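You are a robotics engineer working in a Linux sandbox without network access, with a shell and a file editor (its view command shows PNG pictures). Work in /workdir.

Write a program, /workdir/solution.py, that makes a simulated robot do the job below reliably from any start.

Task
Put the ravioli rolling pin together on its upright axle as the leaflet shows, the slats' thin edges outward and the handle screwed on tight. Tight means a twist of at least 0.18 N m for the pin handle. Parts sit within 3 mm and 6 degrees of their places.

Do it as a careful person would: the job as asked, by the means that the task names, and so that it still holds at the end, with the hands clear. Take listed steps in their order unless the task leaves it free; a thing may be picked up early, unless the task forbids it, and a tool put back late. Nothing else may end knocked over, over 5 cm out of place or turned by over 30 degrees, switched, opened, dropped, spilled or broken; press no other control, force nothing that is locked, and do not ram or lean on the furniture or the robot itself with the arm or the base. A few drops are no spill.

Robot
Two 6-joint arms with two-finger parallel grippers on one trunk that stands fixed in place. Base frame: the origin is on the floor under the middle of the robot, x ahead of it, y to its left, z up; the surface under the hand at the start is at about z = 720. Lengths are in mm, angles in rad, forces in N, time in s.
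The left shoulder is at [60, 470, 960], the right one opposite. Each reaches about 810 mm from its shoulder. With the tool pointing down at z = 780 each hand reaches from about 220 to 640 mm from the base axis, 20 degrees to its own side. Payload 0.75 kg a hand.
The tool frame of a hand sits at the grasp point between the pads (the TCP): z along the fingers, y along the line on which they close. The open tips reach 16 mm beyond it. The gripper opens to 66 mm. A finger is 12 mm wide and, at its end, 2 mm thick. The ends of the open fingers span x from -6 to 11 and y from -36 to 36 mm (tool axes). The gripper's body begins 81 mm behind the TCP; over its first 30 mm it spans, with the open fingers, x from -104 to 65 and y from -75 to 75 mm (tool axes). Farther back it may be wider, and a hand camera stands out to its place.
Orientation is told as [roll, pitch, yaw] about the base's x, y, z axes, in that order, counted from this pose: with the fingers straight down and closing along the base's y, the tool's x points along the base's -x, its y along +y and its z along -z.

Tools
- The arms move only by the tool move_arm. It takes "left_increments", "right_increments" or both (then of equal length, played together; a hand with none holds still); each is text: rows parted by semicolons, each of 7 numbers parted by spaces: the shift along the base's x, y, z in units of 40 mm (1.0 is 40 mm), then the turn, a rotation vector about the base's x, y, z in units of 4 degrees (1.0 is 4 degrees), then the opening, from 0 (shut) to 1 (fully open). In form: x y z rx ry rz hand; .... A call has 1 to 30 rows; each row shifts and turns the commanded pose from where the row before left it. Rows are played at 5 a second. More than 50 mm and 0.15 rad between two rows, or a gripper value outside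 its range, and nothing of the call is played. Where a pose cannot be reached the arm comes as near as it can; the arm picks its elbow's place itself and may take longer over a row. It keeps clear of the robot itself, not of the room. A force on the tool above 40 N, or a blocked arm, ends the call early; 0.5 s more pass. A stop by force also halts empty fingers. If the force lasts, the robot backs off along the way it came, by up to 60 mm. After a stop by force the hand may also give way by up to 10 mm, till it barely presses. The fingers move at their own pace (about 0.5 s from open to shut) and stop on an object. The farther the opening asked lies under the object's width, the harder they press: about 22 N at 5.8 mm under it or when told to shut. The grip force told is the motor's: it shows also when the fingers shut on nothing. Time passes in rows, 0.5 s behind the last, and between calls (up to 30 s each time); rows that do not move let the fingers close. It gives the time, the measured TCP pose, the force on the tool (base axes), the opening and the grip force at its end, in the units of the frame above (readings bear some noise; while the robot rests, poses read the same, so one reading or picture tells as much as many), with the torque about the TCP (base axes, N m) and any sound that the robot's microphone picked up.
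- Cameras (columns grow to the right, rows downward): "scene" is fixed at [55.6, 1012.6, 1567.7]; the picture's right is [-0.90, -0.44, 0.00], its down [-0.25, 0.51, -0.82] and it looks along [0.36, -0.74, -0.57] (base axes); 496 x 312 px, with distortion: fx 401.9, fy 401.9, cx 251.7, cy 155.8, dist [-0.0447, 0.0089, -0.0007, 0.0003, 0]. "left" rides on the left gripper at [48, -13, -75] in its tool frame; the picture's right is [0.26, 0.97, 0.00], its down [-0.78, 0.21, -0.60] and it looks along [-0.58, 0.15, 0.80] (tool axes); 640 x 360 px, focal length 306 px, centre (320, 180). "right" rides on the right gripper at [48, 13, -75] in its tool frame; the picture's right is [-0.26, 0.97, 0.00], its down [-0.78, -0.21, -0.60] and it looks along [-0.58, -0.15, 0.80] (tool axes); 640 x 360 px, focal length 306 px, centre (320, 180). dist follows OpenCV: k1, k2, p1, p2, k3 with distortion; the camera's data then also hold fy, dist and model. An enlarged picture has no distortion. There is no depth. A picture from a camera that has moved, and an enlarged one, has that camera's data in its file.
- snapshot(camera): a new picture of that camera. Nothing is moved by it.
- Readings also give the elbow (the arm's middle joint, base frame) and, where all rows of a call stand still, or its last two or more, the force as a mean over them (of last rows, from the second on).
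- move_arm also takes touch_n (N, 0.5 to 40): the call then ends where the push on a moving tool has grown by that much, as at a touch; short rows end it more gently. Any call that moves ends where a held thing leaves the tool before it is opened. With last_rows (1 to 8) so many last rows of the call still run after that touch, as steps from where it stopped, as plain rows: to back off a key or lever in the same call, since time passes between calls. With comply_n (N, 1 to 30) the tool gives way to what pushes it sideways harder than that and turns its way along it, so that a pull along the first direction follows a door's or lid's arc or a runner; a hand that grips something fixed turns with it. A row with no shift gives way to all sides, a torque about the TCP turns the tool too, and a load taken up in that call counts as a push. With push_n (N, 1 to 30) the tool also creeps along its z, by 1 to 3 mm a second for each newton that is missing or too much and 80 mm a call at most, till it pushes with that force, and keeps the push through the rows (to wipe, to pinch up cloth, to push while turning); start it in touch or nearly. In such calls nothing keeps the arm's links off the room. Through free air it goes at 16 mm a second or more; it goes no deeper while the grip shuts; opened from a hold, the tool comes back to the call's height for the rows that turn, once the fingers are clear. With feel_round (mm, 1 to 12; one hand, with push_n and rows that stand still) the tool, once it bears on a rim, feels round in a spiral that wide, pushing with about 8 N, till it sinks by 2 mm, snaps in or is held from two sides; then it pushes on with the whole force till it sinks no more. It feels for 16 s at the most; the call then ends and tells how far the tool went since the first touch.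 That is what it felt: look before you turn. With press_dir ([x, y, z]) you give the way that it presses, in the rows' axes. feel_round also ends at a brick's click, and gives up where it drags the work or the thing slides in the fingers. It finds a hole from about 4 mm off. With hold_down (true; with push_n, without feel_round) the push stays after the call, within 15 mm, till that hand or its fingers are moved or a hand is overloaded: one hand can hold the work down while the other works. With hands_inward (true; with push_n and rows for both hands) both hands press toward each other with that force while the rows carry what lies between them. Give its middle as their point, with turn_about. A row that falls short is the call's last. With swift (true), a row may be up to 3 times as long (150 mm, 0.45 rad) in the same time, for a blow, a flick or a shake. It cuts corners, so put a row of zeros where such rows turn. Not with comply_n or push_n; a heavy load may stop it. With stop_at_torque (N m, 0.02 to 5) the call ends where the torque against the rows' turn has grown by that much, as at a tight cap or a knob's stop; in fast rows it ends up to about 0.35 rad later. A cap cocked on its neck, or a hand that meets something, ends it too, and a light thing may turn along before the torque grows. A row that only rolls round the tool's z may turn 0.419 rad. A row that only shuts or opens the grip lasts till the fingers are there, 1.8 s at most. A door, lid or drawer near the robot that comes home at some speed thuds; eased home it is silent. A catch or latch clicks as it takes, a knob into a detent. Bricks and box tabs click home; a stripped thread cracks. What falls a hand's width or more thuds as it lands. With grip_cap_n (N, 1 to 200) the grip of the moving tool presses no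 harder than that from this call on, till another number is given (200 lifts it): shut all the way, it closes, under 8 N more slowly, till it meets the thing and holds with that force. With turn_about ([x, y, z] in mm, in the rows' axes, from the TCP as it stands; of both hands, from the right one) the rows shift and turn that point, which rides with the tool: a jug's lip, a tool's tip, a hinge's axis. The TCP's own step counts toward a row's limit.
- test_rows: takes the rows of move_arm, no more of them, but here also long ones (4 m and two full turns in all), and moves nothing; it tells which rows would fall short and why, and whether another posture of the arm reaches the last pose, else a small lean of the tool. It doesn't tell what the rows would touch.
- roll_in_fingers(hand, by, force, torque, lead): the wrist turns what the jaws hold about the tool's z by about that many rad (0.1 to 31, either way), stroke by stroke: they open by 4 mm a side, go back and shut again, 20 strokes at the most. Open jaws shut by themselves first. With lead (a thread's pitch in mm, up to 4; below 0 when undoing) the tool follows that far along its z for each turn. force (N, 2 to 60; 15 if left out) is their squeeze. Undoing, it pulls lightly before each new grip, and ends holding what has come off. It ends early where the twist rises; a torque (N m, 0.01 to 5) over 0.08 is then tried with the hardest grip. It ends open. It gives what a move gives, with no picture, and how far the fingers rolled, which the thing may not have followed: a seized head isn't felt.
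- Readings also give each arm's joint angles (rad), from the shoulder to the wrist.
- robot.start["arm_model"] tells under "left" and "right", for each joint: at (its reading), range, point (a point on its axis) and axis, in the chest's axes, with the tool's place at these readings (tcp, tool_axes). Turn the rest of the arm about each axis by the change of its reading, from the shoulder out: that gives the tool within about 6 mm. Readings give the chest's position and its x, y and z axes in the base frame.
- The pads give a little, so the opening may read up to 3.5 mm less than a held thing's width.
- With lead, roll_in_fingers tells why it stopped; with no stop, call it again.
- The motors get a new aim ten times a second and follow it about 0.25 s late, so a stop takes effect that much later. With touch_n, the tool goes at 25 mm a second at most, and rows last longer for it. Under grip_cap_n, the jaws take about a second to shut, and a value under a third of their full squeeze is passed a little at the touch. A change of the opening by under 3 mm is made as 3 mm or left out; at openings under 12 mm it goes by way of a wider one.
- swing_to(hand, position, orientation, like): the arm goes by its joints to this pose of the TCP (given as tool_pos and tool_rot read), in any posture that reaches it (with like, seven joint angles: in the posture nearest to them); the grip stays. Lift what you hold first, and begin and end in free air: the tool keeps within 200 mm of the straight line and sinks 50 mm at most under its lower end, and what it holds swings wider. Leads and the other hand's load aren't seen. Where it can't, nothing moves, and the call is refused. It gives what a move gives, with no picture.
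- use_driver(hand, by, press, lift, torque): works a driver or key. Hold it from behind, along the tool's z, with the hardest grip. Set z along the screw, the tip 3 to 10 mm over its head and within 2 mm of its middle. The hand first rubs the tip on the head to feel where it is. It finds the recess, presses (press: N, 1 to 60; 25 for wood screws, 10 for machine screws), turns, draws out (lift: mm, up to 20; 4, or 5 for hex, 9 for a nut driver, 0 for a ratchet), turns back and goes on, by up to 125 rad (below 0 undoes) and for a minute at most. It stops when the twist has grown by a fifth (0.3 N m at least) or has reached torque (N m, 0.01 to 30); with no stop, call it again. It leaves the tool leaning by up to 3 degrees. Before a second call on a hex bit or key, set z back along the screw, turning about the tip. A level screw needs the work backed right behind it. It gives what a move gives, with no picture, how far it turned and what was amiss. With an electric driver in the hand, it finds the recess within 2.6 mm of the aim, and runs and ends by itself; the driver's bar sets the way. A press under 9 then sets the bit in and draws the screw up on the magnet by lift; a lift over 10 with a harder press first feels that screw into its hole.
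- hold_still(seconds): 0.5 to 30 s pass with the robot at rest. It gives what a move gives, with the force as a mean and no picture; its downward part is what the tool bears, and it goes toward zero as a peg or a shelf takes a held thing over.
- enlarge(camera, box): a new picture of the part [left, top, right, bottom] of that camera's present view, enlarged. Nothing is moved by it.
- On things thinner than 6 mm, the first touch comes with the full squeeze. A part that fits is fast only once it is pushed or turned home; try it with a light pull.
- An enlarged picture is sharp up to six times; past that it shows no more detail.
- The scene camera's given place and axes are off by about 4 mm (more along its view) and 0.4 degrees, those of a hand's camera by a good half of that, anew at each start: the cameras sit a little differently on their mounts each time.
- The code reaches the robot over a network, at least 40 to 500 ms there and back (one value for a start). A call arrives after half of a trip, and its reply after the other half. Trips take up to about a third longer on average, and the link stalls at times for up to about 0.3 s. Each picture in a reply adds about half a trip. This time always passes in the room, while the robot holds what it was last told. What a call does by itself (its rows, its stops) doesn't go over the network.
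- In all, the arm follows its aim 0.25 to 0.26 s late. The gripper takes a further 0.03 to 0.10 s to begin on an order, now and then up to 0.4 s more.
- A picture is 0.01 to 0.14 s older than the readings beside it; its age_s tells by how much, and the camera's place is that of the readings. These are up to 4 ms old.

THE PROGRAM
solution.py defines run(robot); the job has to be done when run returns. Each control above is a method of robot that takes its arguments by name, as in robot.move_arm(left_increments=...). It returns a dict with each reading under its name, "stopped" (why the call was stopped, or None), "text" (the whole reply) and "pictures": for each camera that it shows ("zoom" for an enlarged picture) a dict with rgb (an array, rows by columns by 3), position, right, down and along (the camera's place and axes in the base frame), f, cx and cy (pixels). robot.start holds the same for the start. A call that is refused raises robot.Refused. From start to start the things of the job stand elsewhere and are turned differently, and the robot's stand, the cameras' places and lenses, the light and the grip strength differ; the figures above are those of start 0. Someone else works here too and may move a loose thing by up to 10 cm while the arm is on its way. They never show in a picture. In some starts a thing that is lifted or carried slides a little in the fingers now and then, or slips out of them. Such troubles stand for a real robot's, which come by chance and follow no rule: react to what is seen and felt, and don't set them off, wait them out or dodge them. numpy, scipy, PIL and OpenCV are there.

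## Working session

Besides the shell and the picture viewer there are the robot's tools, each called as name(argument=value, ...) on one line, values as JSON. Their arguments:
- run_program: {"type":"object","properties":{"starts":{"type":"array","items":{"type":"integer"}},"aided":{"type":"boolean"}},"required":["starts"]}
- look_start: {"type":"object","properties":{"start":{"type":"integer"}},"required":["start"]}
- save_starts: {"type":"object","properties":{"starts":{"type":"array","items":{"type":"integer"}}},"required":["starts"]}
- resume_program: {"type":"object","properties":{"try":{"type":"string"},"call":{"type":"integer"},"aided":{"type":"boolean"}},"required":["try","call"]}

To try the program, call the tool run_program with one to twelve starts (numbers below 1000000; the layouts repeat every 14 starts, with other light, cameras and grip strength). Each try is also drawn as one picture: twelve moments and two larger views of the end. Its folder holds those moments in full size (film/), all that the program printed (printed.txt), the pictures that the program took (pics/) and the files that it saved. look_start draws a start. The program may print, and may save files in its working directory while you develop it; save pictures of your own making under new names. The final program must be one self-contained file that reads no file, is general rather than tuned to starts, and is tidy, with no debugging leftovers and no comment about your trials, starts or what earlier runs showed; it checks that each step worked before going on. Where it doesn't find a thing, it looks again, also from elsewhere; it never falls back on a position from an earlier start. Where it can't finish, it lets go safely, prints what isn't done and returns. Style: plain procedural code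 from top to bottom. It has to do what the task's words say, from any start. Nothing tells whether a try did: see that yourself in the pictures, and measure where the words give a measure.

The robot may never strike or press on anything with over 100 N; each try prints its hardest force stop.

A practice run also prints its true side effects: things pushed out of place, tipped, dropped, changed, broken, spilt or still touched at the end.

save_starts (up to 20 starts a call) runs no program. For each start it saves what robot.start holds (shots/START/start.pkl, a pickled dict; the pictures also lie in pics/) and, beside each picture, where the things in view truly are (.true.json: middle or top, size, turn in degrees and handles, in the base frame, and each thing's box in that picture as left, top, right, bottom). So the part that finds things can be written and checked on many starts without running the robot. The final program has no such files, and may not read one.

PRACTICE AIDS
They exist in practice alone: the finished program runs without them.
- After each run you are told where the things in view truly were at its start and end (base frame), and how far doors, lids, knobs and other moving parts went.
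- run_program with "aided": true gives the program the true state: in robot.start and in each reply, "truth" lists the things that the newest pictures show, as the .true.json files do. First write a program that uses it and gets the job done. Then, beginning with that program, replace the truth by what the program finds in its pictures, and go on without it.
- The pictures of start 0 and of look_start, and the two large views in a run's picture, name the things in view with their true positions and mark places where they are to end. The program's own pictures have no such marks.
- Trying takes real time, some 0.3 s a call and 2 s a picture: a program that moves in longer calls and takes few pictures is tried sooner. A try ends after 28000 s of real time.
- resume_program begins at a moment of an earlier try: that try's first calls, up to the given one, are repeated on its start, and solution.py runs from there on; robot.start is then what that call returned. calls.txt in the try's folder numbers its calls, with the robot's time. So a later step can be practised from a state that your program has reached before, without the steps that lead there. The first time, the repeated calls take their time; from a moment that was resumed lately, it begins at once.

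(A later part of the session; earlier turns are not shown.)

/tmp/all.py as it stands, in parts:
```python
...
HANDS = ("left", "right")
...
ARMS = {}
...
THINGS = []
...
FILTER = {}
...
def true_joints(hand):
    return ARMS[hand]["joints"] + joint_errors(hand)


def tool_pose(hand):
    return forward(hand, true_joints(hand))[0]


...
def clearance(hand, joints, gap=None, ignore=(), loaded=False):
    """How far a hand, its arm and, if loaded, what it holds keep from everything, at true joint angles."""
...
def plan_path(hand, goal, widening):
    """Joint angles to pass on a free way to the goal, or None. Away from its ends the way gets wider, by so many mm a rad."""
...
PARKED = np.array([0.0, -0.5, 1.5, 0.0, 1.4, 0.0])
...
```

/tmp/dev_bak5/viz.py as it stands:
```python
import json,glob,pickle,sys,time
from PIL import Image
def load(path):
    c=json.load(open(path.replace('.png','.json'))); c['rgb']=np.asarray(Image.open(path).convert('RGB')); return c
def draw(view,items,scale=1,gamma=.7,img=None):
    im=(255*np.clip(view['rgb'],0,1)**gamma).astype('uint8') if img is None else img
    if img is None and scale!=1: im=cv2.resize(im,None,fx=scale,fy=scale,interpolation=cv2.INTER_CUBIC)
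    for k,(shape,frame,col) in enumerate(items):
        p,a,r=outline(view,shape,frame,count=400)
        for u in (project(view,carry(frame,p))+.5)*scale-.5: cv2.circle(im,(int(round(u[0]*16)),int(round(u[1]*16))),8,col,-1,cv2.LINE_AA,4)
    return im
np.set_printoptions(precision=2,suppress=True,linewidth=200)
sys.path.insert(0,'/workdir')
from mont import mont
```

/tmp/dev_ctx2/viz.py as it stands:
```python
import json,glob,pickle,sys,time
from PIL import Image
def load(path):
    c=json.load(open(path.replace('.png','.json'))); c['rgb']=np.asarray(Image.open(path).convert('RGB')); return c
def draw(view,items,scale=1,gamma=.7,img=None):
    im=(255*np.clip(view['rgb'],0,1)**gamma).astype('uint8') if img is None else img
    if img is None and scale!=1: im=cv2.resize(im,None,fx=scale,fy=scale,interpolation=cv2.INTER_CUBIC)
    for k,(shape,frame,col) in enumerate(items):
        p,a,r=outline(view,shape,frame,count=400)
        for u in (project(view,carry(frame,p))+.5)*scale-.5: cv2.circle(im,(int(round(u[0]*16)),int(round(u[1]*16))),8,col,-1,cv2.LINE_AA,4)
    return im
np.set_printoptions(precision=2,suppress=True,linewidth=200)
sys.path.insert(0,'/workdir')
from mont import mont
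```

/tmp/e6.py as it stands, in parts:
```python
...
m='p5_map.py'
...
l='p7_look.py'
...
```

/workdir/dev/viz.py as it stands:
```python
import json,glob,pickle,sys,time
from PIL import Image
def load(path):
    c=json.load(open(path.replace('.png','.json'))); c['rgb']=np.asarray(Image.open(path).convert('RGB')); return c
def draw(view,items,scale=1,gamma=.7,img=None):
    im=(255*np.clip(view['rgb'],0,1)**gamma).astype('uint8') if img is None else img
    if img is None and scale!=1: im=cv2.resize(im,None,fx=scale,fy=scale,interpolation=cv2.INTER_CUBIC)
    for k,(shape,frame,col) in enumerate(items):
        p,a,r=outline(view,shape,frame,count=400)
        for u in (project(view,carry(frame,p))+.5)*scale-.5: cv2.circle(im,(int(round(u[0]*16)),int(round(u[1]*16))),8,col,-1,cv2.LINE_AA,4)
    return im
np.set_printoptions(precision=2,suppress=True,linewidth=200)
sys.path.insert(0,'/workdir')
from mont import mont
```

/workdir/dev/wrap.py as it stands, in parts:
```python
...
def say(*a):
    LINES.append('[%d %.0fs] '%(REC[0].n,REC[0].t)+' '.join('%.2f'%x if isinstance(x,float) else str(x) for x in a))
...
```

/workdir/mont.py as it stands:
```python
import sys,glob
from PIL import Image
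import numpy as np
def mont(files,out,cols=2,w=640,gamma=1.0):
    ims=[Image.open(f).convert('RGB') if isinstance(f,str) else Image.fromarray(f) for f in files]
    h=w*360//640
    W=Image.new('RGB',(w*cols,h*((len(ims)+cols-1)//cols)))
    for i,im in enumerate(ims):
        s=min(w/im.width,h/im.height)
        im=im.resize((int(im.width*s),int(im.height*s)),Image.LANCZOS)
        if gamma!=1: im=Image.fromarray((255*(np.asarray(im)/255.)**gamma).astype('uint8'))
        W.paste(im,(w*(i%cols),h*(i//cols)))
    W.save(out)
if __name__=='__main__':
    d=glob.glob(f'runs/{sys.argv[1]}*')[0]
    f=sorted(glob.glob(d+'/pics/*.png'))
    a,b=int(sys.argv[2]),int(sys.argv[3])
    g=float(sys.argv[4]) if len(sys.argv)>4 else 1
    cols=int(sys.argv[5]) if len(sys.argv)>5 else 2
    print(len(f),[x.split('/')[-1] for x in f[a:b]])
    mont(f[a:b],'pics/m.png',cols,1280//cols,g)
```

```bash
cd /workdir && cat dev/lib.py; sed -n 470,560p runs/027_start2/say.txt | cut -c1-150 | sed -n '1,12p;28,90p'
```

```text
import glob as _g
for _f in sorted(_g.glob('/workdir/dev/p[0-9]_*.py'))+['/workdir/dev/viz.py']: exec(compile(open(_f).read(),_f,'exec'))
def say(*a): print(*a)
def mark(n): pass
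def at(run,n):
    """restore the state at picture n of a run; gives hand, view"""
    d=sorted(glob.glob('/workdir/runs/'+(run.replace(':','_start') if ':' in run else run+'*')))[-1]; st=pickle.load(open(d+'/v%04d.pkl'%n,'rb'))
    THINGS[:]=st['THINGS']; FILTER.update(st['FILTER']); ARMS.update(st['ARMS'])
    if 'pic' in st: p=dict(st['pic'],rgb=cv2.imdecode(st['pic']['rgb'],1)); h=st['hand']
    else:
        f=sorted(glob.glob(d+'/pics/*.png'))[sorted(glob.glob(d+'/v*.pkl')).index(d+'/v%04d.pkl'%n)]; p=load(f); h=min(HANDS,key=lambda h:np.linalg.norm(camera_pose(h)[:3,3]-p['position']))
    v=prepare(p); v['grey']=ARMS[h]['grey']; return h,v
def fit_params(make,p0,sd,items,rounds=(10,6,4,3,3),show=True):
    """items: (view, frame, spread, blockers)"""
    from scipy.spatial import cKDTree
    p=np.array(p0,float); frames=[it[1] for it in items]; n=len(p)
    for reach in rounds:
        sh=make(p); shs=[make(p+.05*e) for e in np.eye(n)]
        H=np.zeros((n+6*len(items),)*2); g=np.zeros(len(H)); H[:n,:n]=np.diag(1/np.square(sd)); g[:n]=(p0-p)/np.square(sd); rms=[]
        for k,(v,f0,sp,bl) in enumerate(items):
            f=frames[k]; P,A,R=outline(v,sh,f,bl,600); u,N=edge_normals(v,f,P,A)
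            pl,stg=edge_candidates(dict(v,grey=-1),u,N,R,reach); sup=stg/(1+(pl/(.5*reach))**2); j=sup.argmax(1); m=pl[np.arange(len(j)),j]; w=sup.max(1)/(1+(m/(.35*reach))**2)
            J=np.zeros((len(P),len(H))); J[:,n+6*k:n+6*k+6]=np.einsum('ni,nij->nj',N,pixel_slopes(v,f,P))
            e0=sh['edges']; d=e0[:,1]-e0[:,0]; t=np.clip(np.einsum('nej,ej->ne',P[:,None]-e0[:,0],d)/(d*d).sum(1),0,1)
            i=np.linalg.norm(P[:,None]-e0[:,0]-t[...,None]*d,axis=2).argmin(1); t=t[np.arange(len(i)),i][:,None]
            for a,s2 in enumerate(shs):
                e=s2['edges']
                if len(e)==len(e0): J[:,a]=np.einsum('ij,ij->i',project(v,carry(f,e[i,0]*(1-t)+e[i,1]*t))-u,N)/.05
            w=w*.3; H+=J.T@(w[:,None]*J); g+=J.T@(w*m); s=slice(n+6*k,n+6*k+6); H[s,s]+=np.linalg.inv(sp); g[s]+=np.linalg.solve(sp,offset(f,f0)); rms.append(np.median(abs(m)))
        x=np.linalg.solve(H,g); p=p+x[:n]; frames=[nudge(f,x[n+6*k:n+6*k+6]) for k,f in enumerate(frames)]
    print(p,'\n sd',np.sqrt(np.diag(np.linalg.inv(H))[:n]),'\n',np.array(rms))
    if show: mont([draw(it[0],[(make(p),f,(0,255,0))],gamma=.55) for it,f in zip(items,frames)],'pics/m.png',2,640)
    return p,frames
def item(run,n,pick,extra=.3):
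    h,v=at(run,n); t=pick(); g,S=seen_from(h,t); return v,g,S@FILTER['cov']@S.T+doubts(extra,.002),blockers_for(h,t)
[1016 1591s] stroke 0 24.40 0.20 -0.01 [0.6 2.1 0.9]
[1017 1598s] stroke 0 24.40 0.20 -0.13 [0.3 1.6 1.2]
[1018 1605s] stroke 0 24.40 0.22 -0.10 [0.  1.1 1.4]
[1019 1612s] stroke 0 24.40 0.20 -0.08 [-1.1  1.3  1.5]
[1020 1619s] stroke 0 24.60 0.23 -0.10 [-0.4  0.8  1.3]
[1021 1626s] stroke 0 24.40 0.20 -0.11 [-1.5  1.   1.4]
[1022 1632s] stroke 0 24.60 0.16 -0.08 [-1.5  1.2  1.9]
[1023 1639s] stroke 0 24.40 0.20 -0.07 [-1.7  1.3  2.2]
[1024 1646s] stroke 0 24.60 0.18 -0.11 [-2.4  1.3  2.9]
[1025 1653s] stroke 0 24.40 0.19 -0.09 [-1.2  2.   2.7]
[1026 1660s] stroke 0 24.60 0.12 -0.10 [-1.9  1.9  2.5]
[1027 1667s] stroke 0 24.40 0.19 0.02 [-2.6  1.7  2.1]
[1043 1779s] stroke 0 24.00 0.21 -0.17 [-7.7  1.9  7.2]
[1044 1786s] stroke 0 24.00 0.19 -0.16 [-7.3  1.8  7.3]
[1045 1793s] stroke 0 19.60 0.14 -0.05 [-13.2  -5.4  12.2]
[1046 1800s] stroke 0 19.60 0.13 -0.11 [-13.5  -5.1  12. ]
[1047 1807s] stroke 0 19.10 0.12 -0.19 [-14.8  -5.8  12.9]
[1048 1814s] stroke 0 19.10 0.15 -0.11 [-14.9  -5.9  13.6]
[1049 1821s] stroke 0 19.40 0.14 -0.15 [-14.9  -5.7  13.3]
[1049 1821s] twists 26.83 [ 7.  4.  5.  5.  0.  6.  6.  4.  7.  5.  2.  3.  4.  3.  1. -2. -1.  2. -0.  1. -5.  1. -1.  8. 17. 18. 17.  7. 13. 18. 15.
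[1059 1834s]   obs r collar placed True share 0.69 157 [ 0.1 -0.2 -0.3] [-0.1 -0.1  0.1]
[1059 1834s]   obs r handle placed True share 0.89 278 [-0.5 -0.3 -0.4] [-0.   0.1  0.2]
[1059 1834s] handle lift [True, True] 0.47 dis[-2,5,0] sle[-2,6,1] dis[-2,5,1] sle[-2,6,1] dis[-2,6,0] sle[-2,7,1] dis[-2,5,0] sla[-1,6,0] sla[-1,6,1]
[1059 1834s] TROUBLE the handle does not get down and tight
[1069 1848s]   settle 34.36 -> 1.39 in 1
[1074 1855s]   settle 35.49 -> 1.10 in 4
[1076 1858s] gap pin 57.00 21.20
[1088 1876s]   settle 39.92 -> 0.72 in 8
[1090 1878s]   settle 34.47 -> 0.59 in 1
[1091 1885s] stroke 52 51.90 0.09 0.00 [4.  0.2 2.1]
[1092 1892s] stroke 52 51.90 0.10 0.04 [4.2 1.9 2.2]
[1093 1898s] stroke 0 24.40 0.44 -0.28 [ 2.   1.  -0.3]
[1094 1905s] stroke 0 24.40 0.36 -0.26 [2.4 0.7 0.7]
[1095 1912s] stroke 0 24.40 0.40 -0.33 [ 1.4  0.8 -0.1]
[1096 1919s] stroke 0 24.40 0.37 -0.32 [2.3 0.7 0.6]
[1096 1919s] twists 1.49 [32. 27. 33. 31.]
[1107 1933s]   obs r collar placed True share 0.69 157 [ 0.2 -0.2 -0.3] [0.4 0.5 0.1]
[1107 1933s]   obs r handle placed True share 0.95 294 [-0.1 -0.1 -0.4] [-0.   0.1 -0.4]
[1107 1933s] handle lift [True, True] 0.97 dis[-3,5,1] sle[-3,5,1] dis[-3,5,1] sle[-3,4,1] dis[-3,5,1] sle[-2,5,1] dis[-3,5,0] sla[-2,5,1] sla[-3,5,1]
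[1111 1940s] cpu 92.68
```

```bash
cd /workdir && for s in 1 2 3 4 8 9 12; do echo "== $s"; grep 'stroke 0\|stroke 52' runs/027_start$s/say.txt | awk 'NR%4==1' | sed 's/.*stroke//' | tr '\n' ';'; echo; done; python3 - <<'E'
import pickle,numpy as np
np.set_printoptions(precision=3,suppress=True,linewidth=200)
log=pickle.load(open('runs/027_start2/log.pkl','rb'))
for n,name,k,r in log:
    if 1007<=n<=1049 and n%3==0:
        rows=np.array([x.split() for x in k['left_increments'].split(';')],float)
        print(n,len(rows),(rows[:,:3].sum(0)*40).round(2),r['left_tool_pos'],r['left_tool_rot'],r['left_joint angles'],r['left_force'],r['right_tool_pos'])
E
```

```text
== 1
 52 52.20 0.16 0.02 [ 2.4  0.1 -0. ]; 0 24.10 0.23 0.05 [ 5.1  1.8 -1.8]; 0 24.30 0.21 -0.09 [ 4.1  1.5 -1.2]; 0 24.10 0.23 -0.10 [ 4.1  1.  -1.9]; 0 24.30 0.28 -0.10 [ 5.5  1.6 -2.7]; 0 24.30 0.22 -0.14 [ 4.4 -0.5 -1.2]; 0 24.10 0.27 -0.12 [ 3.8 -0.  -1. ]; 0 24.10 0.70 -0.53 [ 4.3  0.5 -4.3];
== 2
 52 52.40 0.21 0.01 [3.3 1.5 2.5]; 0 24.40 0.21 -0.11 [1.  1.9 0.4]; 0 24.40 0.22 -0.10 [0.  1.1 1.4]; 0 24.60 0.16 -0.08 [-1.5  1.2  1.9]; 0 24.60 0.12 -0.10 [-1.9  1.9  2.5]; 0 24.60 0.14 -0.06 [-3.   1.4  3.1]; 0 24.40 0.14 -0.04 [-3.6  1.8  4.2]; 0 24.90 0.31 -0.23 [-5.4  2.1  4.4]; 0 24.40 0.29 -0.21 [-6.9  1.7  6.3]; 0 19.60 0.13 -0.11 [-13.5  -5.1  12. ]; 52 51.90 0.09 0.00 [4.  0.2 2.1]; 0 24.40 0.40 -0.33 [ 1.4  0.8 -0.1];
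== 3
 52 52.20 0.10 -0.02 [4.3 0.4 1.8]; 0 24.40 0.20 -0.09 [ 2.9  1.4 -0.2]; 0 24.40 0.20 -0.06 [4.4 1.7 0.6]; 0 24.40 0.15 -0.08 [ 3.6  2.4 -0.2]; 0 24.40 0.19 -0.10 [ 4.3  3.2 -1. ]; 0 24.40 0.27 -0.06 [ 5.   3.4 -1.2]; 0 24.40 0.28 -0.14 [ 5.8  4.  -1.7]; 0 24.60 0.42 -0.30 [4.2 3.2 0. ];
== 4
 52 52.30 0.19 0.00 [5.2 0.6 1.9]; 0 24.20 0.19 -0.14 [3.7 2.5 1.2]; 0 24.20 0.23 -0.09 [4.4 2.6 0.9]; 0 24.20 0.15 -0.11 [3.7 2.7 2.2]; 0 24.20 0.20 -0.14 [3.7 2.8 2.6]; 0 24.20 0.26 -0.05 [3.7 2.8 3.1]; 0 24.20 0.22 -0.17 [3.3 2.8 3.7]; 0 24.70 0.32 -0.30 [1.2 1.7 5.4];
== 8
 52 52.40 0.24 -0.04 [ 2.3  1.3 -0.4]; 0 24.50 0.24 -0.11 [-0.1  2.6 -3. ]; 0 24.50 0.28 -0.16 [-0.8  2.6 -4.7]; 0 24.50 0.29 -0.04 [-1.2  2.3 -5.4]; 0 24.30 0.26 -0.10 [-2.6  1.3 -5.7]; 0 24.50 0.25 -0.11 [-2.9  1.8 -6.3]; 0 24.70 0.26 -0.15 [-4.3  1.8 -7.9];
== 9
 52 52.20 0.12 0.01 [4.4 1.4 1.2]; 0 24.30 0.24 -0.09 [ 3.9  2.8 -2. ]; 0 24.30 0.24 -0.11 [ 3.4  1.9 -3.3]; 0 24.50 0.22 -0.14 [ 3.9  1.  -3. ]; 0 24.50 0.21 -0.05 [ 4.2  0.3 -3.7]; 0 24.10 0.21 -0.08 [ 4.1 -1.  -3.5]; 0 24.30 0.20 -0.12 [ 5.2 -1.2 -4.2];
== 12
 52 51.50 0.20 -0.02 [4.8 0.9 1.7]; 0 24.50 0.24 -0.10 [ 3.4  1.1 -0.6]; 0 24.50 0.26 -0.10 [ 5.   0.6 -1.7]; 0 24.50 0.32 -0.07 [ 5.4 -0.  -2.4]; 0 24.50 0.27 -0.11 [ 6.2 -0.6 -3. ]; 0 24.20 0.27 -0.07 [ 7.  -1.  -4.4]; 0 22.90 0.25 -0.09 [ 9.  -0.5 -5.3]; 0 24.50 0.32 -0.25 [1.3 0.8 0.4];Traceback (most recent call last):
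  File "<stdin>", line 6, in <module>
KeyError: 'left_increments'
```

```bash
cd /workdir && python3 - <<'E'
import pickle,numpy as np
np.set_printoptions(precision=3,suppress=True,linewidth=200)
log=pickle.load(open('runs/027_start2/log.pkl','rb'))
for n,name,k,r in log:
    if 1007<=n<=1049 and n%3==0 and 'left_increments' in k:
        rows=np.array([x.split() for x in k['left_increments'].split(';')],float)
        print(n,len(rows),(rows[:,:3].sum(0)*40).round(2),r['left_tool_pos'],r['left_tool_rot'],r['left_joint angles'],r['left_force'],r['right_tool_pos'])
E
```

```text
1011 29 [ 0. -0.  0.] [536.5, 76.9, 1028.7] [0.035, -0.787, -1.525] [0.499, 0.644, 0.0, 0.908, 0.688, 1.178, -1.148] [-12.6, 6.2, -3.0] [532.3, 60.7, 817.2]
1014 29 [-0. -0.  0.] [537.0, 76.1, 1031.2] [0.04, -0.793, -1.53] [0.499, 0.644, 0.0, 0.904, 0.691, 1.178, -1.15] [-10.9, 5.8, -0.1] [532.9, 60.5, 817.2]
1017 29 [-0. -0.  0.] [536.9, 74.8, 1031.0] [0.038, -0.792, -1.529] [0.501, 0.646, 0.0, 0.899, 0.689, 1.18, -1.147] [-11.0, 5.9, -0.3] [532.9, 60.5, 817.1]
1020 29 [ 0. -0.  0.] [536.0, 74.4, 1031.3] [0.042, -0.793, -1.532] [0.503, 0.642, 0.0, 0.904, 0.689, 1.175, -1.148] [-11.2, 4.8, -1.1] [532.7, 60.7, 817.0]
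1023 29 [ 0. -0.  0.] [536.5, 72.6, 1031.7] [0.037, -0.791, -1.527] [0.504, 0.651, 0.0, 0.888, 0.688, 1.182, -1.138] [-12.1, 6.3, -1.0] [532.9, 60.5, 816.9]
1026 29 [-0. -0. -0.] [537.1, 72.5, 1032.0] [0.037, -0.792, -1.526] [0.504, 0.653, 0.0, 0.887, 0.688, 1.18, -1.136] [-12.3, 5.1, 0.3] [533.0, 60.5, 816.9]
1029 29 [ 0. -0.  0.] [537.3, 71.3, 1031.7] [0.038, -0.796, -1.531] [0.504, 0.656, 0.0, 0.881, 0.691, 1.182, -1.14] [-11.6, 5.8, 0.5] [533.0, 60.4, 816.9]
1032 29 [ 0. -0.  0.] [537.2, 69.9, 1032.0] [0.026, -0.794, -1.522] [0.506, 0.665, 0.0, 0.864, 0.689, 1.194, -1.127] [-13.1, 6.5, -0.9] [533.0, 60.4, 816.8]
1035 29 [ 0.  0. -0.] [537.1, 69.1, 1032.2] [0.033, -0.799, -1.529] [0.508, 0.663, 0.0, 0.869, 0.695, 1.187, -1.134] [-12.6, 4.0, -0.9] [533.0, 60.5, 816.8]
1038 29 [0. 0. 0.] [537.8, 68.7, 1032.9] [0.03, -0.798, -1.524] [0.508, 0.667, 0.0, 0.86, 0.691, 1.19, -1.126] [-13.2, 5.0, -0.4] [533.1, 60.5, 816.8]
1041 29 [-0. -0.  0.] [537.5, 66.4, 1032.4] [0.033, -0.797, -1.524] [0.513, 0.668, 0.0, 0.857, 0.688, 1.183, -1.121] [-12.5, 4.0, -0.3] [533.1, 60.6, 816.7]
1044 29 [ 0. -0.  0.] [537.4, 65.1, 1032.0] [0.032, -0.798, -1.527] [0.513, 0.675, 0.0, 0.846, 0.688, 1.19, -1.121] [-12.4, 5.0, -0.5] [533.0, 60.6, 816.7]
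1047 29 [0. 0. 0.] [530.7, 55.3, 1033.4] [0.03, -0.803, -1.545] [0.532, 0.682, 0.0, 0.833, 0.691, 1.197, -1.117] [-13.4, 1.6, -0.6] [531.6, 61.8, 816.4]
```

```bash
cd /workdir && python3 - <<'E'
import pickle,numpy as np
np.set_printoptions(precision=3,suppress=True,linewidth=200)
for s in (1,2,3,4,8,9,12):
    log=pickle.load(open(f'runs/027_start{s}/log.pkl','rb'))
    L=[(np.array([x.split() for x in k['left_increments'].split(';')],float),r) for n,name,k,r in log if 'left_increments' in k and k['left_increments'].count(';')==28]
    L=[l for l in L if l[0][-1,6]==0 and l[0][0,6]>.7][1:21]
    p=np.array([r['left_tool_pos'] for _,r in L]); drift=np.polyfit(np.arange(len(p)),p,1)[0]
    print(s,len(L),'drift',drift,'r2',np.mean([a[:,:3].round(2).sum(0)*40 for a,_ in L],0),'r3',np.mean([a[:,:3].round(3).sum(0)*40 for a,_ in L],0),'mm.1',np.mean([(a[:,:3]*40).round(1).sum(0) for a,_ in L],0))
print(L[3][0][:,:6])
E
```

```text
1 20 drift [-0.142 -0.014  0.006] r2 [0.06 0.4  0.  ] r3 [-0.014  0.    -0.002] mm.1 [-0.1 -0.   0. ]
2 20 drift [ 0.028 -0.308  0.034] r2 [-0.02  0.4  -0.4 ] r3 [0.002 0.08  0.   ] mm.1 [ 0.2  -0.1   0.03]
3 20 drift [ 0.135  0.145 -0.055] r2 [ 0.  -0.8 -0.8] r3 [-0.     0.08   0.012] mm.1 [-0.1 -0.1 -0.1]
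4 20 drift [ 0.029 -0.142 -0.098] r2 [-1.2  -0.84 -0.4 ] r3 [ 0.088 -0.072  0.004] mm.1 [ 0.08 -0.14 -0.1 ]
8 20 drift [-0.055  0.057  0.29 ] r2 [ 0.4  0.4 -0. ] r3 [-0.04  -0.026  0.078] mm.1 [0.105 0.2   0.3  ]
9 20 drift [-0.192  0.089  0.007] r2 [ 0.98 -0.24  0.4 ] r3 [ 0.058  0.024 -0.058] mm.1 [-0.12   0.2   -0.025]
12 20 drift [-0.119  0.353 -0.084] r2 [ 0.4 -0.4 -0.4] r3 [0.08  0.04  0.012] mm.1 [-0.4 -0.  -0.1]
[[ 0.     0.     0.     0.     0.     0.   ]
 [-0.19  -0.064  0.378 -0.149 -0.082  1.716]
 [-0.011  0.009 -0.006 -0.069  0.065  1.765]
 [-0.012  0.005 -0.002 -0.078  0.062  1.756]
 [-0.014 -0.001  0.003 -0.091  0.059  1.743]
 [-0.018 -0.01   0.008 -0.106  0.06   1.719]
 [-0.025 -0.022  0.007 -0.112  0.075  1.684]
 [-0.029 -0.029 -0.005 -0.09   0.109  1.662]
 [ 0.048 -0.093 -0.309  0.129  0.279  1.702]
 [-0.014 -0.018 -0.016 -0.02   0.09   1.725]
 [-0.006 -0.014 -0.013 -0.019  0.077  1.744]
 [-0.001 -0.012 -0.009 -0.021  0.065  1.754]
 [ 0.002 -0.01  -0.007 -0.024  0.056  1.759]
 [ 0.005 -0.008 -0.005 -0.026  0.049  1.762]
 [ 0.     0.     0.     0.     0.     0.   ]
 [ 0.     0.     0.     0.     0.     0.   ]
 [ 0.056  0.193  0.302 -0.102 -0.172 -1.704]
 [-0.007  0.012 -0.005  0.042 -0.086 -1.754]
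 [-0.003  0.013 -0.     0.04  -0.097 -1.748]
 [ 0.003  0.014  0.006  0.038 -0.111 -1.737]
 [ 0.012  0.018  0.011  0.04  -0.127 -1.715]
 [ 0.024  0.025  0.011  0.056 -0.133 -1.681]
 [ 0.029  0.03   0.003  0.087 -0.114 -1.661]
 [ 0.096 -0.045 -0.31   0.252  0.122 -1.705]
 [ 0.018  0.012 -0.013  0.069 -0.043 -1.729]
 [ 0.013  0.004 -0.01   0.056 -0.043 -1.75 ]
 [ 0.011 -0.    -0.007  0.045 -0.046 -1.762]
 [ 0.009 -0.003 -0.006  0.038 -0.049 -1.769]
 [ 0.005 -0.005 -0.005  0.033 -0.051 -1.776]]
```

```bash
cd /workdir && python3 - <<'E'
import pickle,numpy as np
for s in (1,2,3,4,8,9,12):
    log=pickle.load(open(f'runs/027_start{s}/log.pkl','rb')); o=[]
    for n,name,k,r in log:
        if 'left_increments' in k and k['left_increments'].count(';')>=27 and n>800:
            T={t['name']:t for t in r.get('truth') or []}
            h=T.get('pin handle'); a=T.get('pin axle')
            if h and a: o.append('%d:%d/%d z%d'%(n,(h['yaw']-a['yaw'])%360,a['yaw'],h['centre'][2]))
    print(s,' '.join(o[-9:] if s not in(2,12) else o[-26:]))
E
sed -n 356,440p runs/027_start12/say.txt | grep -v stroke | cut -c1-150;  sed -n 405,440p runs/027_start12/say.txt | grep stroke
```

```text
1 898:265/-89 z1019 899:176/-89 z1019 900:84/-89 z1019 901:355/-89 z1018 902:265/-89 z1018 903:216/-90 z1019 904:216/-90 z1019 905:214/-90 z1019 906:214/-90 z1019
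2 1030:346/-89 z1017 1031:256/-89 z1017 1032:163/-88 z1017 1033:73/-88 z1016 1034:341/-88 z1016 1035:253/-88 z1016 1036:221/-88 z1016 1037:221/-88 z1016 1038:221/-88 z1016 1039:220/-88 z1016 1040:220/-88 z1016 1041:220/-88 z1016 1042:220/-88 z1016 1043:220/-88 z1016 1044:220/-88 z1016 1045:220/-88 z1016 1046:219/-88 z1016 1047:219/-88 z1016 1048:219/-88 z1016 1049:218/-88 z1016 1091:219/-90 z1016 1092:219/-90 z1016 1093:215/-90 z1016 1094:215/-90 z1016 1095:214/-90 z1016 1096:214/-90 z1016
3 904:348/-93 z1018 905:259/-93 z1018 906:167/-92 z1018 907:79/-92 z1017 908:349/-92 z1017 909:260/-92 z1017 910:202/-92 z1017 911:201/-92 z1017 912:199/-92 z1017
4 871:357/-88 z1017 872:266/-88 z1017 873:177/-88 z1017 874:87/-88 z1016 875:357/-88 z1016 876:267/-88 z1016 877:219/-88 z1016 878:219/-88 z1016 879:218/-88 z1016
8 934:82/-89 z1018 935:352/-89 z1017 936:261/-89 z1017 937:170/-89 z1017 938:79/-89 z1016 939:348/-89 z1016 940:258/-89 z1016 941:218/-90 z1016 942:217/-90 z1016
9 979:73/-89 z1018 980:341/-89 z1017 981:251/-89 z1017 982:159/-89 z1017 983:70/-89 z1016 984:338/-89 z1016 985:255/-89 z1016 986:222/-89 z1016 987:220/-90 z1016
12 923:338/-90 z1021 924:249/-90 z1021 925:158/-90 z1021 926:68/-90 z1020 927:338/-90 z1020 928:248/-90 z1020 929:157/-90 z1020 930:68/-90 z1019 931:338/-90 z1019 932:247/-89 z1019 933:157/-89 z1018 934:68/-89 z1018 935:338/-89 z1018 936:250/-89 z1017 937:160/-89 z1017 938:68/-89 z1017 939:339/-89 z1016 940:249/-89 z1016 941:160/-89 z1016 942:153/-89 z1016 971:153/-90 z1016 972:153/-90 z1016 973:123/-91 z1016 974:122/-91 z1016 975:122/-91 z1016 976:121/-91 z1016
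[837 1156s]   settle 1.69 -> 0.92 in 2
[839 1158s] gap handle 24.20 25.00
[840 1161s] STOPPED move_arm stopped in row 6 (left hand): the held thing left the tool; the commanded pose is now the measured one
[840 1161s] TROUBLE the handle slipped out of the fingers
[845 1166s] direct handle 3.38 [264.7 205.8 733.9]
[854 1179s]   settle 33.80 -> 1.17 in 2
[855 1179s]   obs l handle loose True share 0.97 251 [-0.5  0.2 -0.3] [-0.1 -0.4 -0. ]
[856 1180s]   settle 13.88 -> 1.17 in 1
[857 1180s]   obs l handle loose True share 0.95 217 [-0.3 -0.3  0.2] [-0.1 -0.2 -0. ]
[863 1189s]   settle 1.30 -> 0.81 in 6
[865 1192s] gap handle 24.50 25.00
[867 1194s]   obs l handle held True share 0.94 197 [0.4 0.1 0.1] [ 0.2  0.1 -0.1]
[867 1194s] seat 2.25 0.00 [ 1.   0.6  1.  -1.   1.  -1.9]
[872 1202s]   settle 1.44 -> 1.44 in 0
[875 1207s] REFUSED swing_to it found no way there; nothing moved
[879 1210s]   obs r handle held True share 0.93 299 [ 0.4 -1.2  1.2] [ 0.2 -0.6 -0.4]
[879 1210s]   obs r collar placed True share 0.94 154 [ 0.3  1.2 -0.9] [-0.   0.4  0.2]
[882 1215s]   settle 2.66 -> 0.84 in 3
[885 1218s]   obs r handle held True share 0.92 231 [-2.2  1.9 -1.3] [0.1 0.5 0.5]
[885 1218s]   obs r collar placed True share 0.67 228 [ 1.2  0.4 -0.6] [-0.3 -0.1  0.2]
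[885 1218s]   settle 0.76 -> 0.76 in 0
[886 1220s] dip 270 264 263.65 [ 0.3  0.6  0.3 -0.2 -0.  -0. ] [5.7, -9.8, 3.1]
[890 1225s]   obs r axle fixed False share 0.44 25 [-0. -0. -0.] [-0. -0.  0.]
[890 1225s] dis[0,1,0] sle[0,1,0] dis[0,1,0] sle[0,1,1] dis[0,1,1] sle[0,2,0] dis[0,1,1] sla[0,2,1] sla[0,1,0] sla[0,1,0] sla[0,1,0] col[0,1,1] han[0,
[890 1225s] MARK part13
[897 1234s]   settle 36.06 -> 1.47 in 1
[900 1238s]   settle 34.78 -> 1.37 in 2
[902 1240s] gap pin 57.00 24.60
[910 1250s]   settle 37.29 -> 0.48 in 1
[915 1256s]   settle 34.20 -> 0.91 in 4
[942 1450s] STOPPED move_arm stopped in row 21 (left hand): the held thing left the tool; the commanded pose is now the measured one
[942 1450s] TROUBLE the left arm was stopped: stopped in row 21 (left hand): the held thing left the tool; the commanded pose is now the measured one
[957 1471s]   settle 35.25 -> 1.41 in 2
[959 1473s]   settle 35.13 -> 0.88 in 1
[961 1476s] gap pin 57.00 25.40
[968 1484s]   settle 37.07 -> 1.15 in 1
[970 1486s]   settle 35.81 -> 1.39 in 1
[976 1529s] twists 2.56 [19. 16. 18. 24.]
[987 1542s]   obs r collar placed True share 0.69 153 [-0.2 -0.7  0.1] [ 0.3 -0.7  0. ]
[987 1542s]   obs r handle placed True share 0.89 277 [ 0.3 -0.4 -0.2] [-0.2  0.1  0.1]
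[987 1542s] handle lift [True, True] 1.18 dis[0,1,0] sle[1,1,0] dis[0,1,0] sle[1,1,0] dis[0,1,0] sle[1,1,0] dis[1,1,0] sla[0,2,1] sla[1,1,0] sla[0,1,0
[993 1552s] cpu 91.71
[935 1399s] stroke 0 24.20 0.33 0.01 [ 6.9 -1.2 -4. ]
[936 1406s] stroke 0 24.20 0.27 -0.07 [ 7.  -1.  -4.4]
[937 1414s] stroke 0 24.20 0.28 -0.11 [ 6.4 -0.8 -4.2]
[938 1421s] stroke 0 23.60 0.31 -0.06 [ 8.5  0.  -4.8]
[939 1429s] stroke 0 24.20 0.34 -0.08 [ 8.5 -0.7 -5.1]
[940 1436s] stroke 0 22.90 0.25 -0.09 [ 9.  -0.5 -5.3]
[941 1444s] stroke 0 24.20 0.45 -0.27 [ 9.1 -1.7 -4.9]
[971 1493s] stroke 52 52.10 0.20 -0.01 [4.4 0.7 1. ]
[972 1499s] stroke 52 52.10 0.23 0.05 [3.4 0.7 0.3]
[973 1506s] stroke 0 24.50 0.32 -0.25 [1.3 0.8 0.4]
[974 1514s] stroke 0 24.50 0.25 -0.27 [0.5 0.3 0.8]
[975 1522s] stroke 0 24.50 0.27 -0.28 [ 0.9 -0.3  0.2]
[976 1529s] stroke 0 24.50 0.38 -0.31 [-0.1  0.2 -0.1]
```

```bash
cd /workdir && cat > dev/t23.py <<'E'
exec(open('/workdir/dev/lib.py').read())
np.set_printoptions(precision=2,suppress=True,linewidth=200)
def load_state(p):
    d=pickle.load(open(p,'rb')); THINGS[:]=d['THINGS']; FILTER.update(d['FILTER']); ARMS.update(d['ARMS'])
if __name__=='__main__':
    load_state('/workdir/runs/027_start7/state_part11.pkl')
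    for h in HANDS: print(h,true_joints(h),tool_pose(h)[:3,3],tool_pose(h)[:3,2],clearance(h,true_joints(h)))
    print(ARMS['right']['limits'])
    path=np.linspace(true_joints('right'),PARKED,20); print(clearance('right',path))
    for i in range(5): print(plan_path('right',PARKED,60) is not None,plan_path('right',PARKED,0) is not None)
    print('left',plan_path('left',PARKED,60))
E
OMP_NUM_THREADS=1 python3 dev/t23.py; grep -B12 -A3 'no free way' runs/027_start11/say.txt | cut -c1-140 | head -40; ls runs/027_start11/v04[01]*
```

```text
left [0.46 0.45 1.4  1.2  0.94 1.54] [ 504.85   82.93 1029.91] [ 0.1  -0.89 -0.45] 16.300602966491105
right [ 1.19  0.87  1.18  1.05 -1.12  1.73] [ 445.52   79.81 1008.92] [0.94 0.27 0.2 ] 20.300602966491105
[[-3.05  3.05]
 [-1.82  1.22]
 [ 0.03  3.11]
 [-3.05  3.05]
 [-1.83  2.2 ]
 [-3.05  3.05]]
[ 20.3  -12.48 -18.07   2.48  27.16  60.45  94.37 130.35 169.07 202.53 207.42 212.6  217.69 221.35 223.42 223.91 222.81 220.12 215.85 210.56]
False False
False False
False False
False True
False False
left [array([ 0. , -0.5,  1.5,  0. ,  1.4,  0. ])]
[381 590s] dip 253.70 243.70 241.82 [-1.1 -0.   1.9 -0.5 -0.2 -0.4] [-3.9, 3.8, -2.5]
[382 592s] lower 240.00 239.17 [-0.9  0.8  0.8  0.   0.1 -0.1] [11.4, -12.7, 2.5]
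[386 598s] dis[1,-4,0] sle[1,-5,0] dis[1,-4,0] sle[1,-5,1] dis[1,-4,0] sle[1,-5,1] dis[1,-4,0] sla[0,-5,0] sla[1,-6,0] sla[1,-5,0] sla[2,-5,
[386 598s] MARK part7
[386 598s] direct slat 2.85 [504.2 269.2 804. ]
[397 615s]   settle 32.39 -> 1.90 in 2
[398 615s]   obs l slat stored True share 0.86 176 [ 0.1  0.  -0. ] [-0.2  0.1  0. ]
[402 622s]   settle 14.65 -> 1.57 in 4
[403 622s]   obs l slat stored True share 0.83 178 [-0.2  0.   0.1] [-0.1  0.1  0. ]
[404 624s]   settle 1.79 -> 0.76 in 1
[406 626s] gap slat 12.20 33.00
[407 631s] seat 1.90 35.27 [ 1.   0.6  0.7 -0.9  1.2 -2.1]
[413 638s] TROUBLE at the axle no free way for the right arm
[413 638s] TROUBLE no free way for the right arm
[415 645s] seat 1.90 35.27 [ 1.   0.6  0.7 -0.9  1.2 -2.1]
[417 646s] TROUBLE at the axle no free way for the right arm
[417 646s] TROUBLE no free way for the right arm
[420 653s]   obs l slat held True share 0.97 148 [ 0.4 -0.7  0.2] [-0.6  0.  -0. ]
[426 661s]   obs l slat held True share 0.91 141 [-0.2 -0.6 -0.1] [-0.4  0.1 -0. ]
[427 661s]   obs l slat held True share 0.92 135 [-0.2 -0.7 -0.1] [-0.5  0.2  0.1]
runs/027_start11/v0403.jpg
runs/027_start11/v0403.pkl
runs/027_start11/v0413.jpg
runs/027_start11/v0413.pkl
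runs/027_start11/v0417.jpg
runs/027_start11/v0417.pkl
```

```bash
cd /workdir && python3 - <<'E'
from mont import mont
mont(['runs/027_start5/v0042.jpg','runs/027_start5/v0043.jpg','runs/027_start6/v0036.jpg','runs/027_start6/v0037.jpg','runs/027_start7/v0750.jpg','runs/027_start7/v0758.jpg'],'pics/m.png',2,600)
E
sed -n 300,326p runs/027_start7/say.txt | cut -c1-140 | tail -14
```

```text
[715 1015s]   settle 14.70 -> 0.73 in 2
[716 1015s]   obs l slat stored True share 0.90 177 [0.  0.2 0. ] [ 0.1 -0.   0.3]
[721 1023s]   settle 2.51 -> 0.68 in 5
[723 1025s] gap slat 12.40 29.00
[724 1029s] seat 1.90 35.27 [0.5 0.4 1.  0.9 1.1 2. ]
[729 1034s]   obs r slat held True share 0.94 163 [-0.6 -2.9  2.1] [0.2 1.6 1.8]
[731 1038s]   settle 7.55 -> 1.31 in 1
[733 1040s]   obs r slat held True share 0.97 268 [1.4 2.4 0.9] [ 0.2 -0.7 -1.1]
[733 1040s]   obs r disc placed True share 0.78 148 [0.4 0.6 0.3] [-0.1 -0.1 -0.2]
[736 1044s]   settle 3.09 -> 0.77 in 3
[741 1050s]   obs r slat held True share 0.95 282 [-1.8 -0.8 -0. ] [-0.2 -0.6  0.2]
[741 1050s]   obs r disc placed True share 0.86 170 [1.1 1.  0.4] [ 0.3  0.2 -0.2]
[743 1054s]   settle 2.10 -> 0.72 in 2
[744 1056s] dip 248 239 233.16 [-0.  -0.8  5.8 -0.5 -0.6  0.1] [9.0, -4.3, 2.1]
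```

View /workdir/pics/m.png

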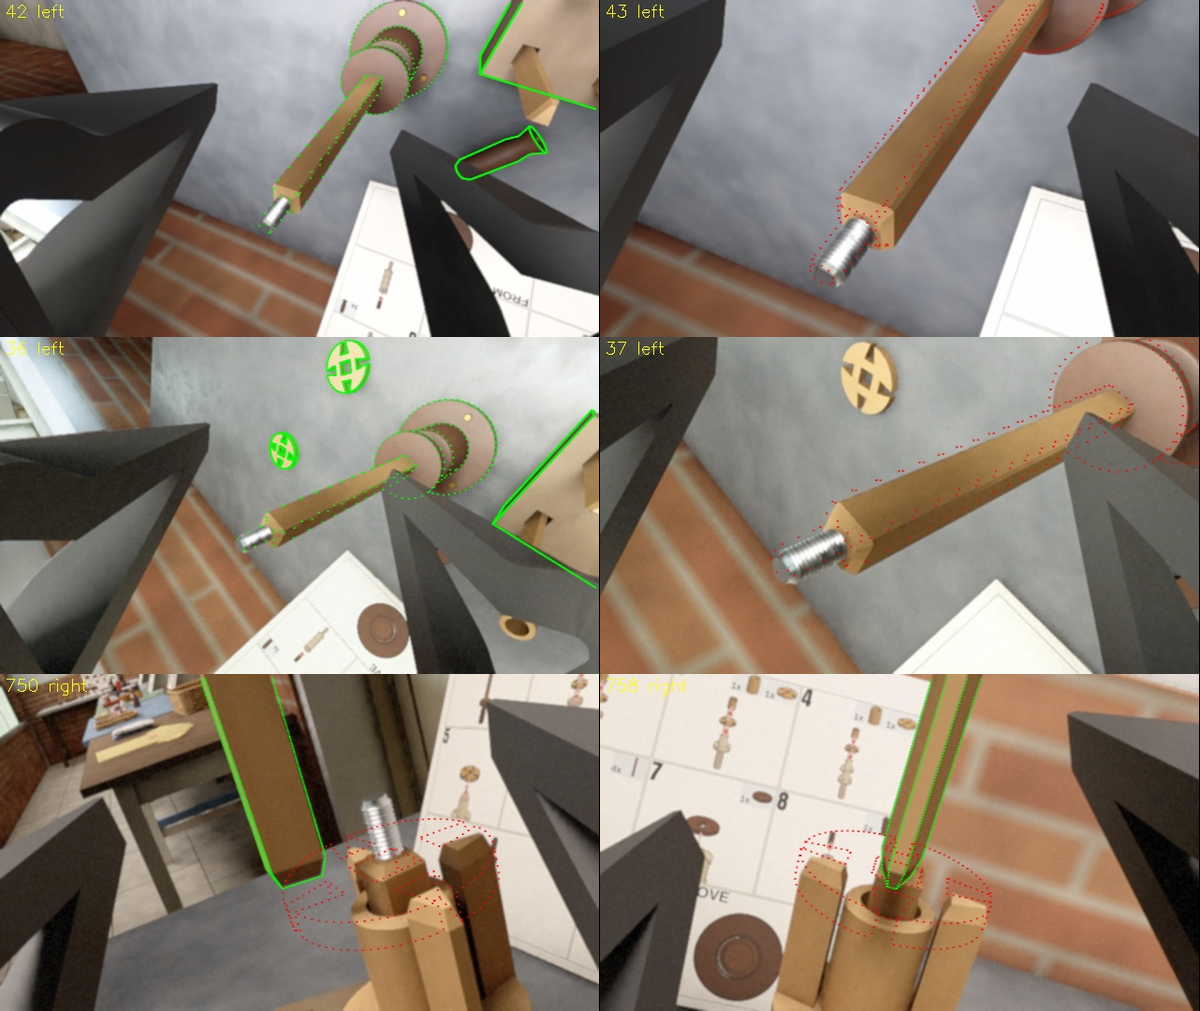

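```bash
cd /workdir && python3 - <<'E'
import pickle,numpy as np,re
np.set_printoptions(precision=1,suppress=True,linewidth=200)
for s in range(1,13):
    log={n:(name,k,r) for n,name,k,r in pickle.load(open(f'runs/027_start{s}/log.pkl','rb'))}; o=[]
    for m in re.finditer(r'\[(\d+) \d+s\] gap slat',open(f'runs/027_start{s}/say.txt').read()):
        n=int(m.group(1)); a,b=log[n][2],log[n+1][2]; d=np.subtract(b['left_tool_pos'],a['left_tool_pos'])
        if d[2]>40: o.append('%s f%.1f'%(d,b['left_force'][2]))
    print(s,' '.join(o))
E
```

```text
1 [-0.7  0.2 92.5] f-5.0 [-3.2 -1.1 90.9] f-4.6 [-2.5 -0.8 90.7] f-4.3 [-2.4 -1.3 90.9] f-5.6
2 [ 1.1  0.2 89.5] f-4.9 [-0.6 -0.3 90.9] f-5.9 [ 1.1 -0.6 89.5] f-5.3 [ 0.3 -0.2 90.4] f-4.8 [ 0.  -0.7 51.2] f-4.5
3 [-1.4  0.5 87.1] f-5.9 [-1.6  0.7 86. ] f-5.1 [-2.5  0.7 88.4] f-4.6 [-2.4  0.5 88.2] f-4.9
4 [-1.8  0.1 87.8] f-6.1 [-0.7 -0.1 87.2] f-5.5 [-1.1  0.7 87.4] f-5.3 [-1.6  0.6 88.5] f-6.0
5 [-0.2 -0.4 89.7] f-5.6 [ 0.  -0.4 90.3] f-6.0
6 [-1.1  0.8 81.8] f-9.8
7 [-1.9 -1.5 91.9] f-4.3 [-0.7 -1.4 91.9] f-4.4 [-2.1 -1.4 92.8] f-5.5 [-2.4 -0.7 89.3] f-5.2
8 [-0.8  0.4 87.5] f-4.6 [-1.3  0.4 86.4] f-4.9 [-0.4  0.7 87.3] f-5.3 [-2.2  1.1 87. ] f-5.6
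9 [-1.1  0.1 89. ] f-5.2 [-1.3  0.4 89.5] f-1.8 [-1.8  0.6 89.6] f-1.4 [-0.9 -0.3 91.3] f-5.2
10 [-1.8  0.4 88.6] f-6.4 [-0.8 -0.3 87.6] f-4.9
11 [-0.8  0.1 88.8] f-5.4 [-0.6  0.4 87.8] f-5.0 [ 0.  -0.1 90.1] f-4.7 [-1.   0.5 89.3] f-5.7 [-0.9  1.6 47.8] f-5.3
12 [-0.1 -0.1 91.2] f-4.9 [ 0.5  0.2 90.1] f-4.7 [-0.5  0.  89.8] f-6.4 [ 0.5  0.5 90. ] f-5.6
```

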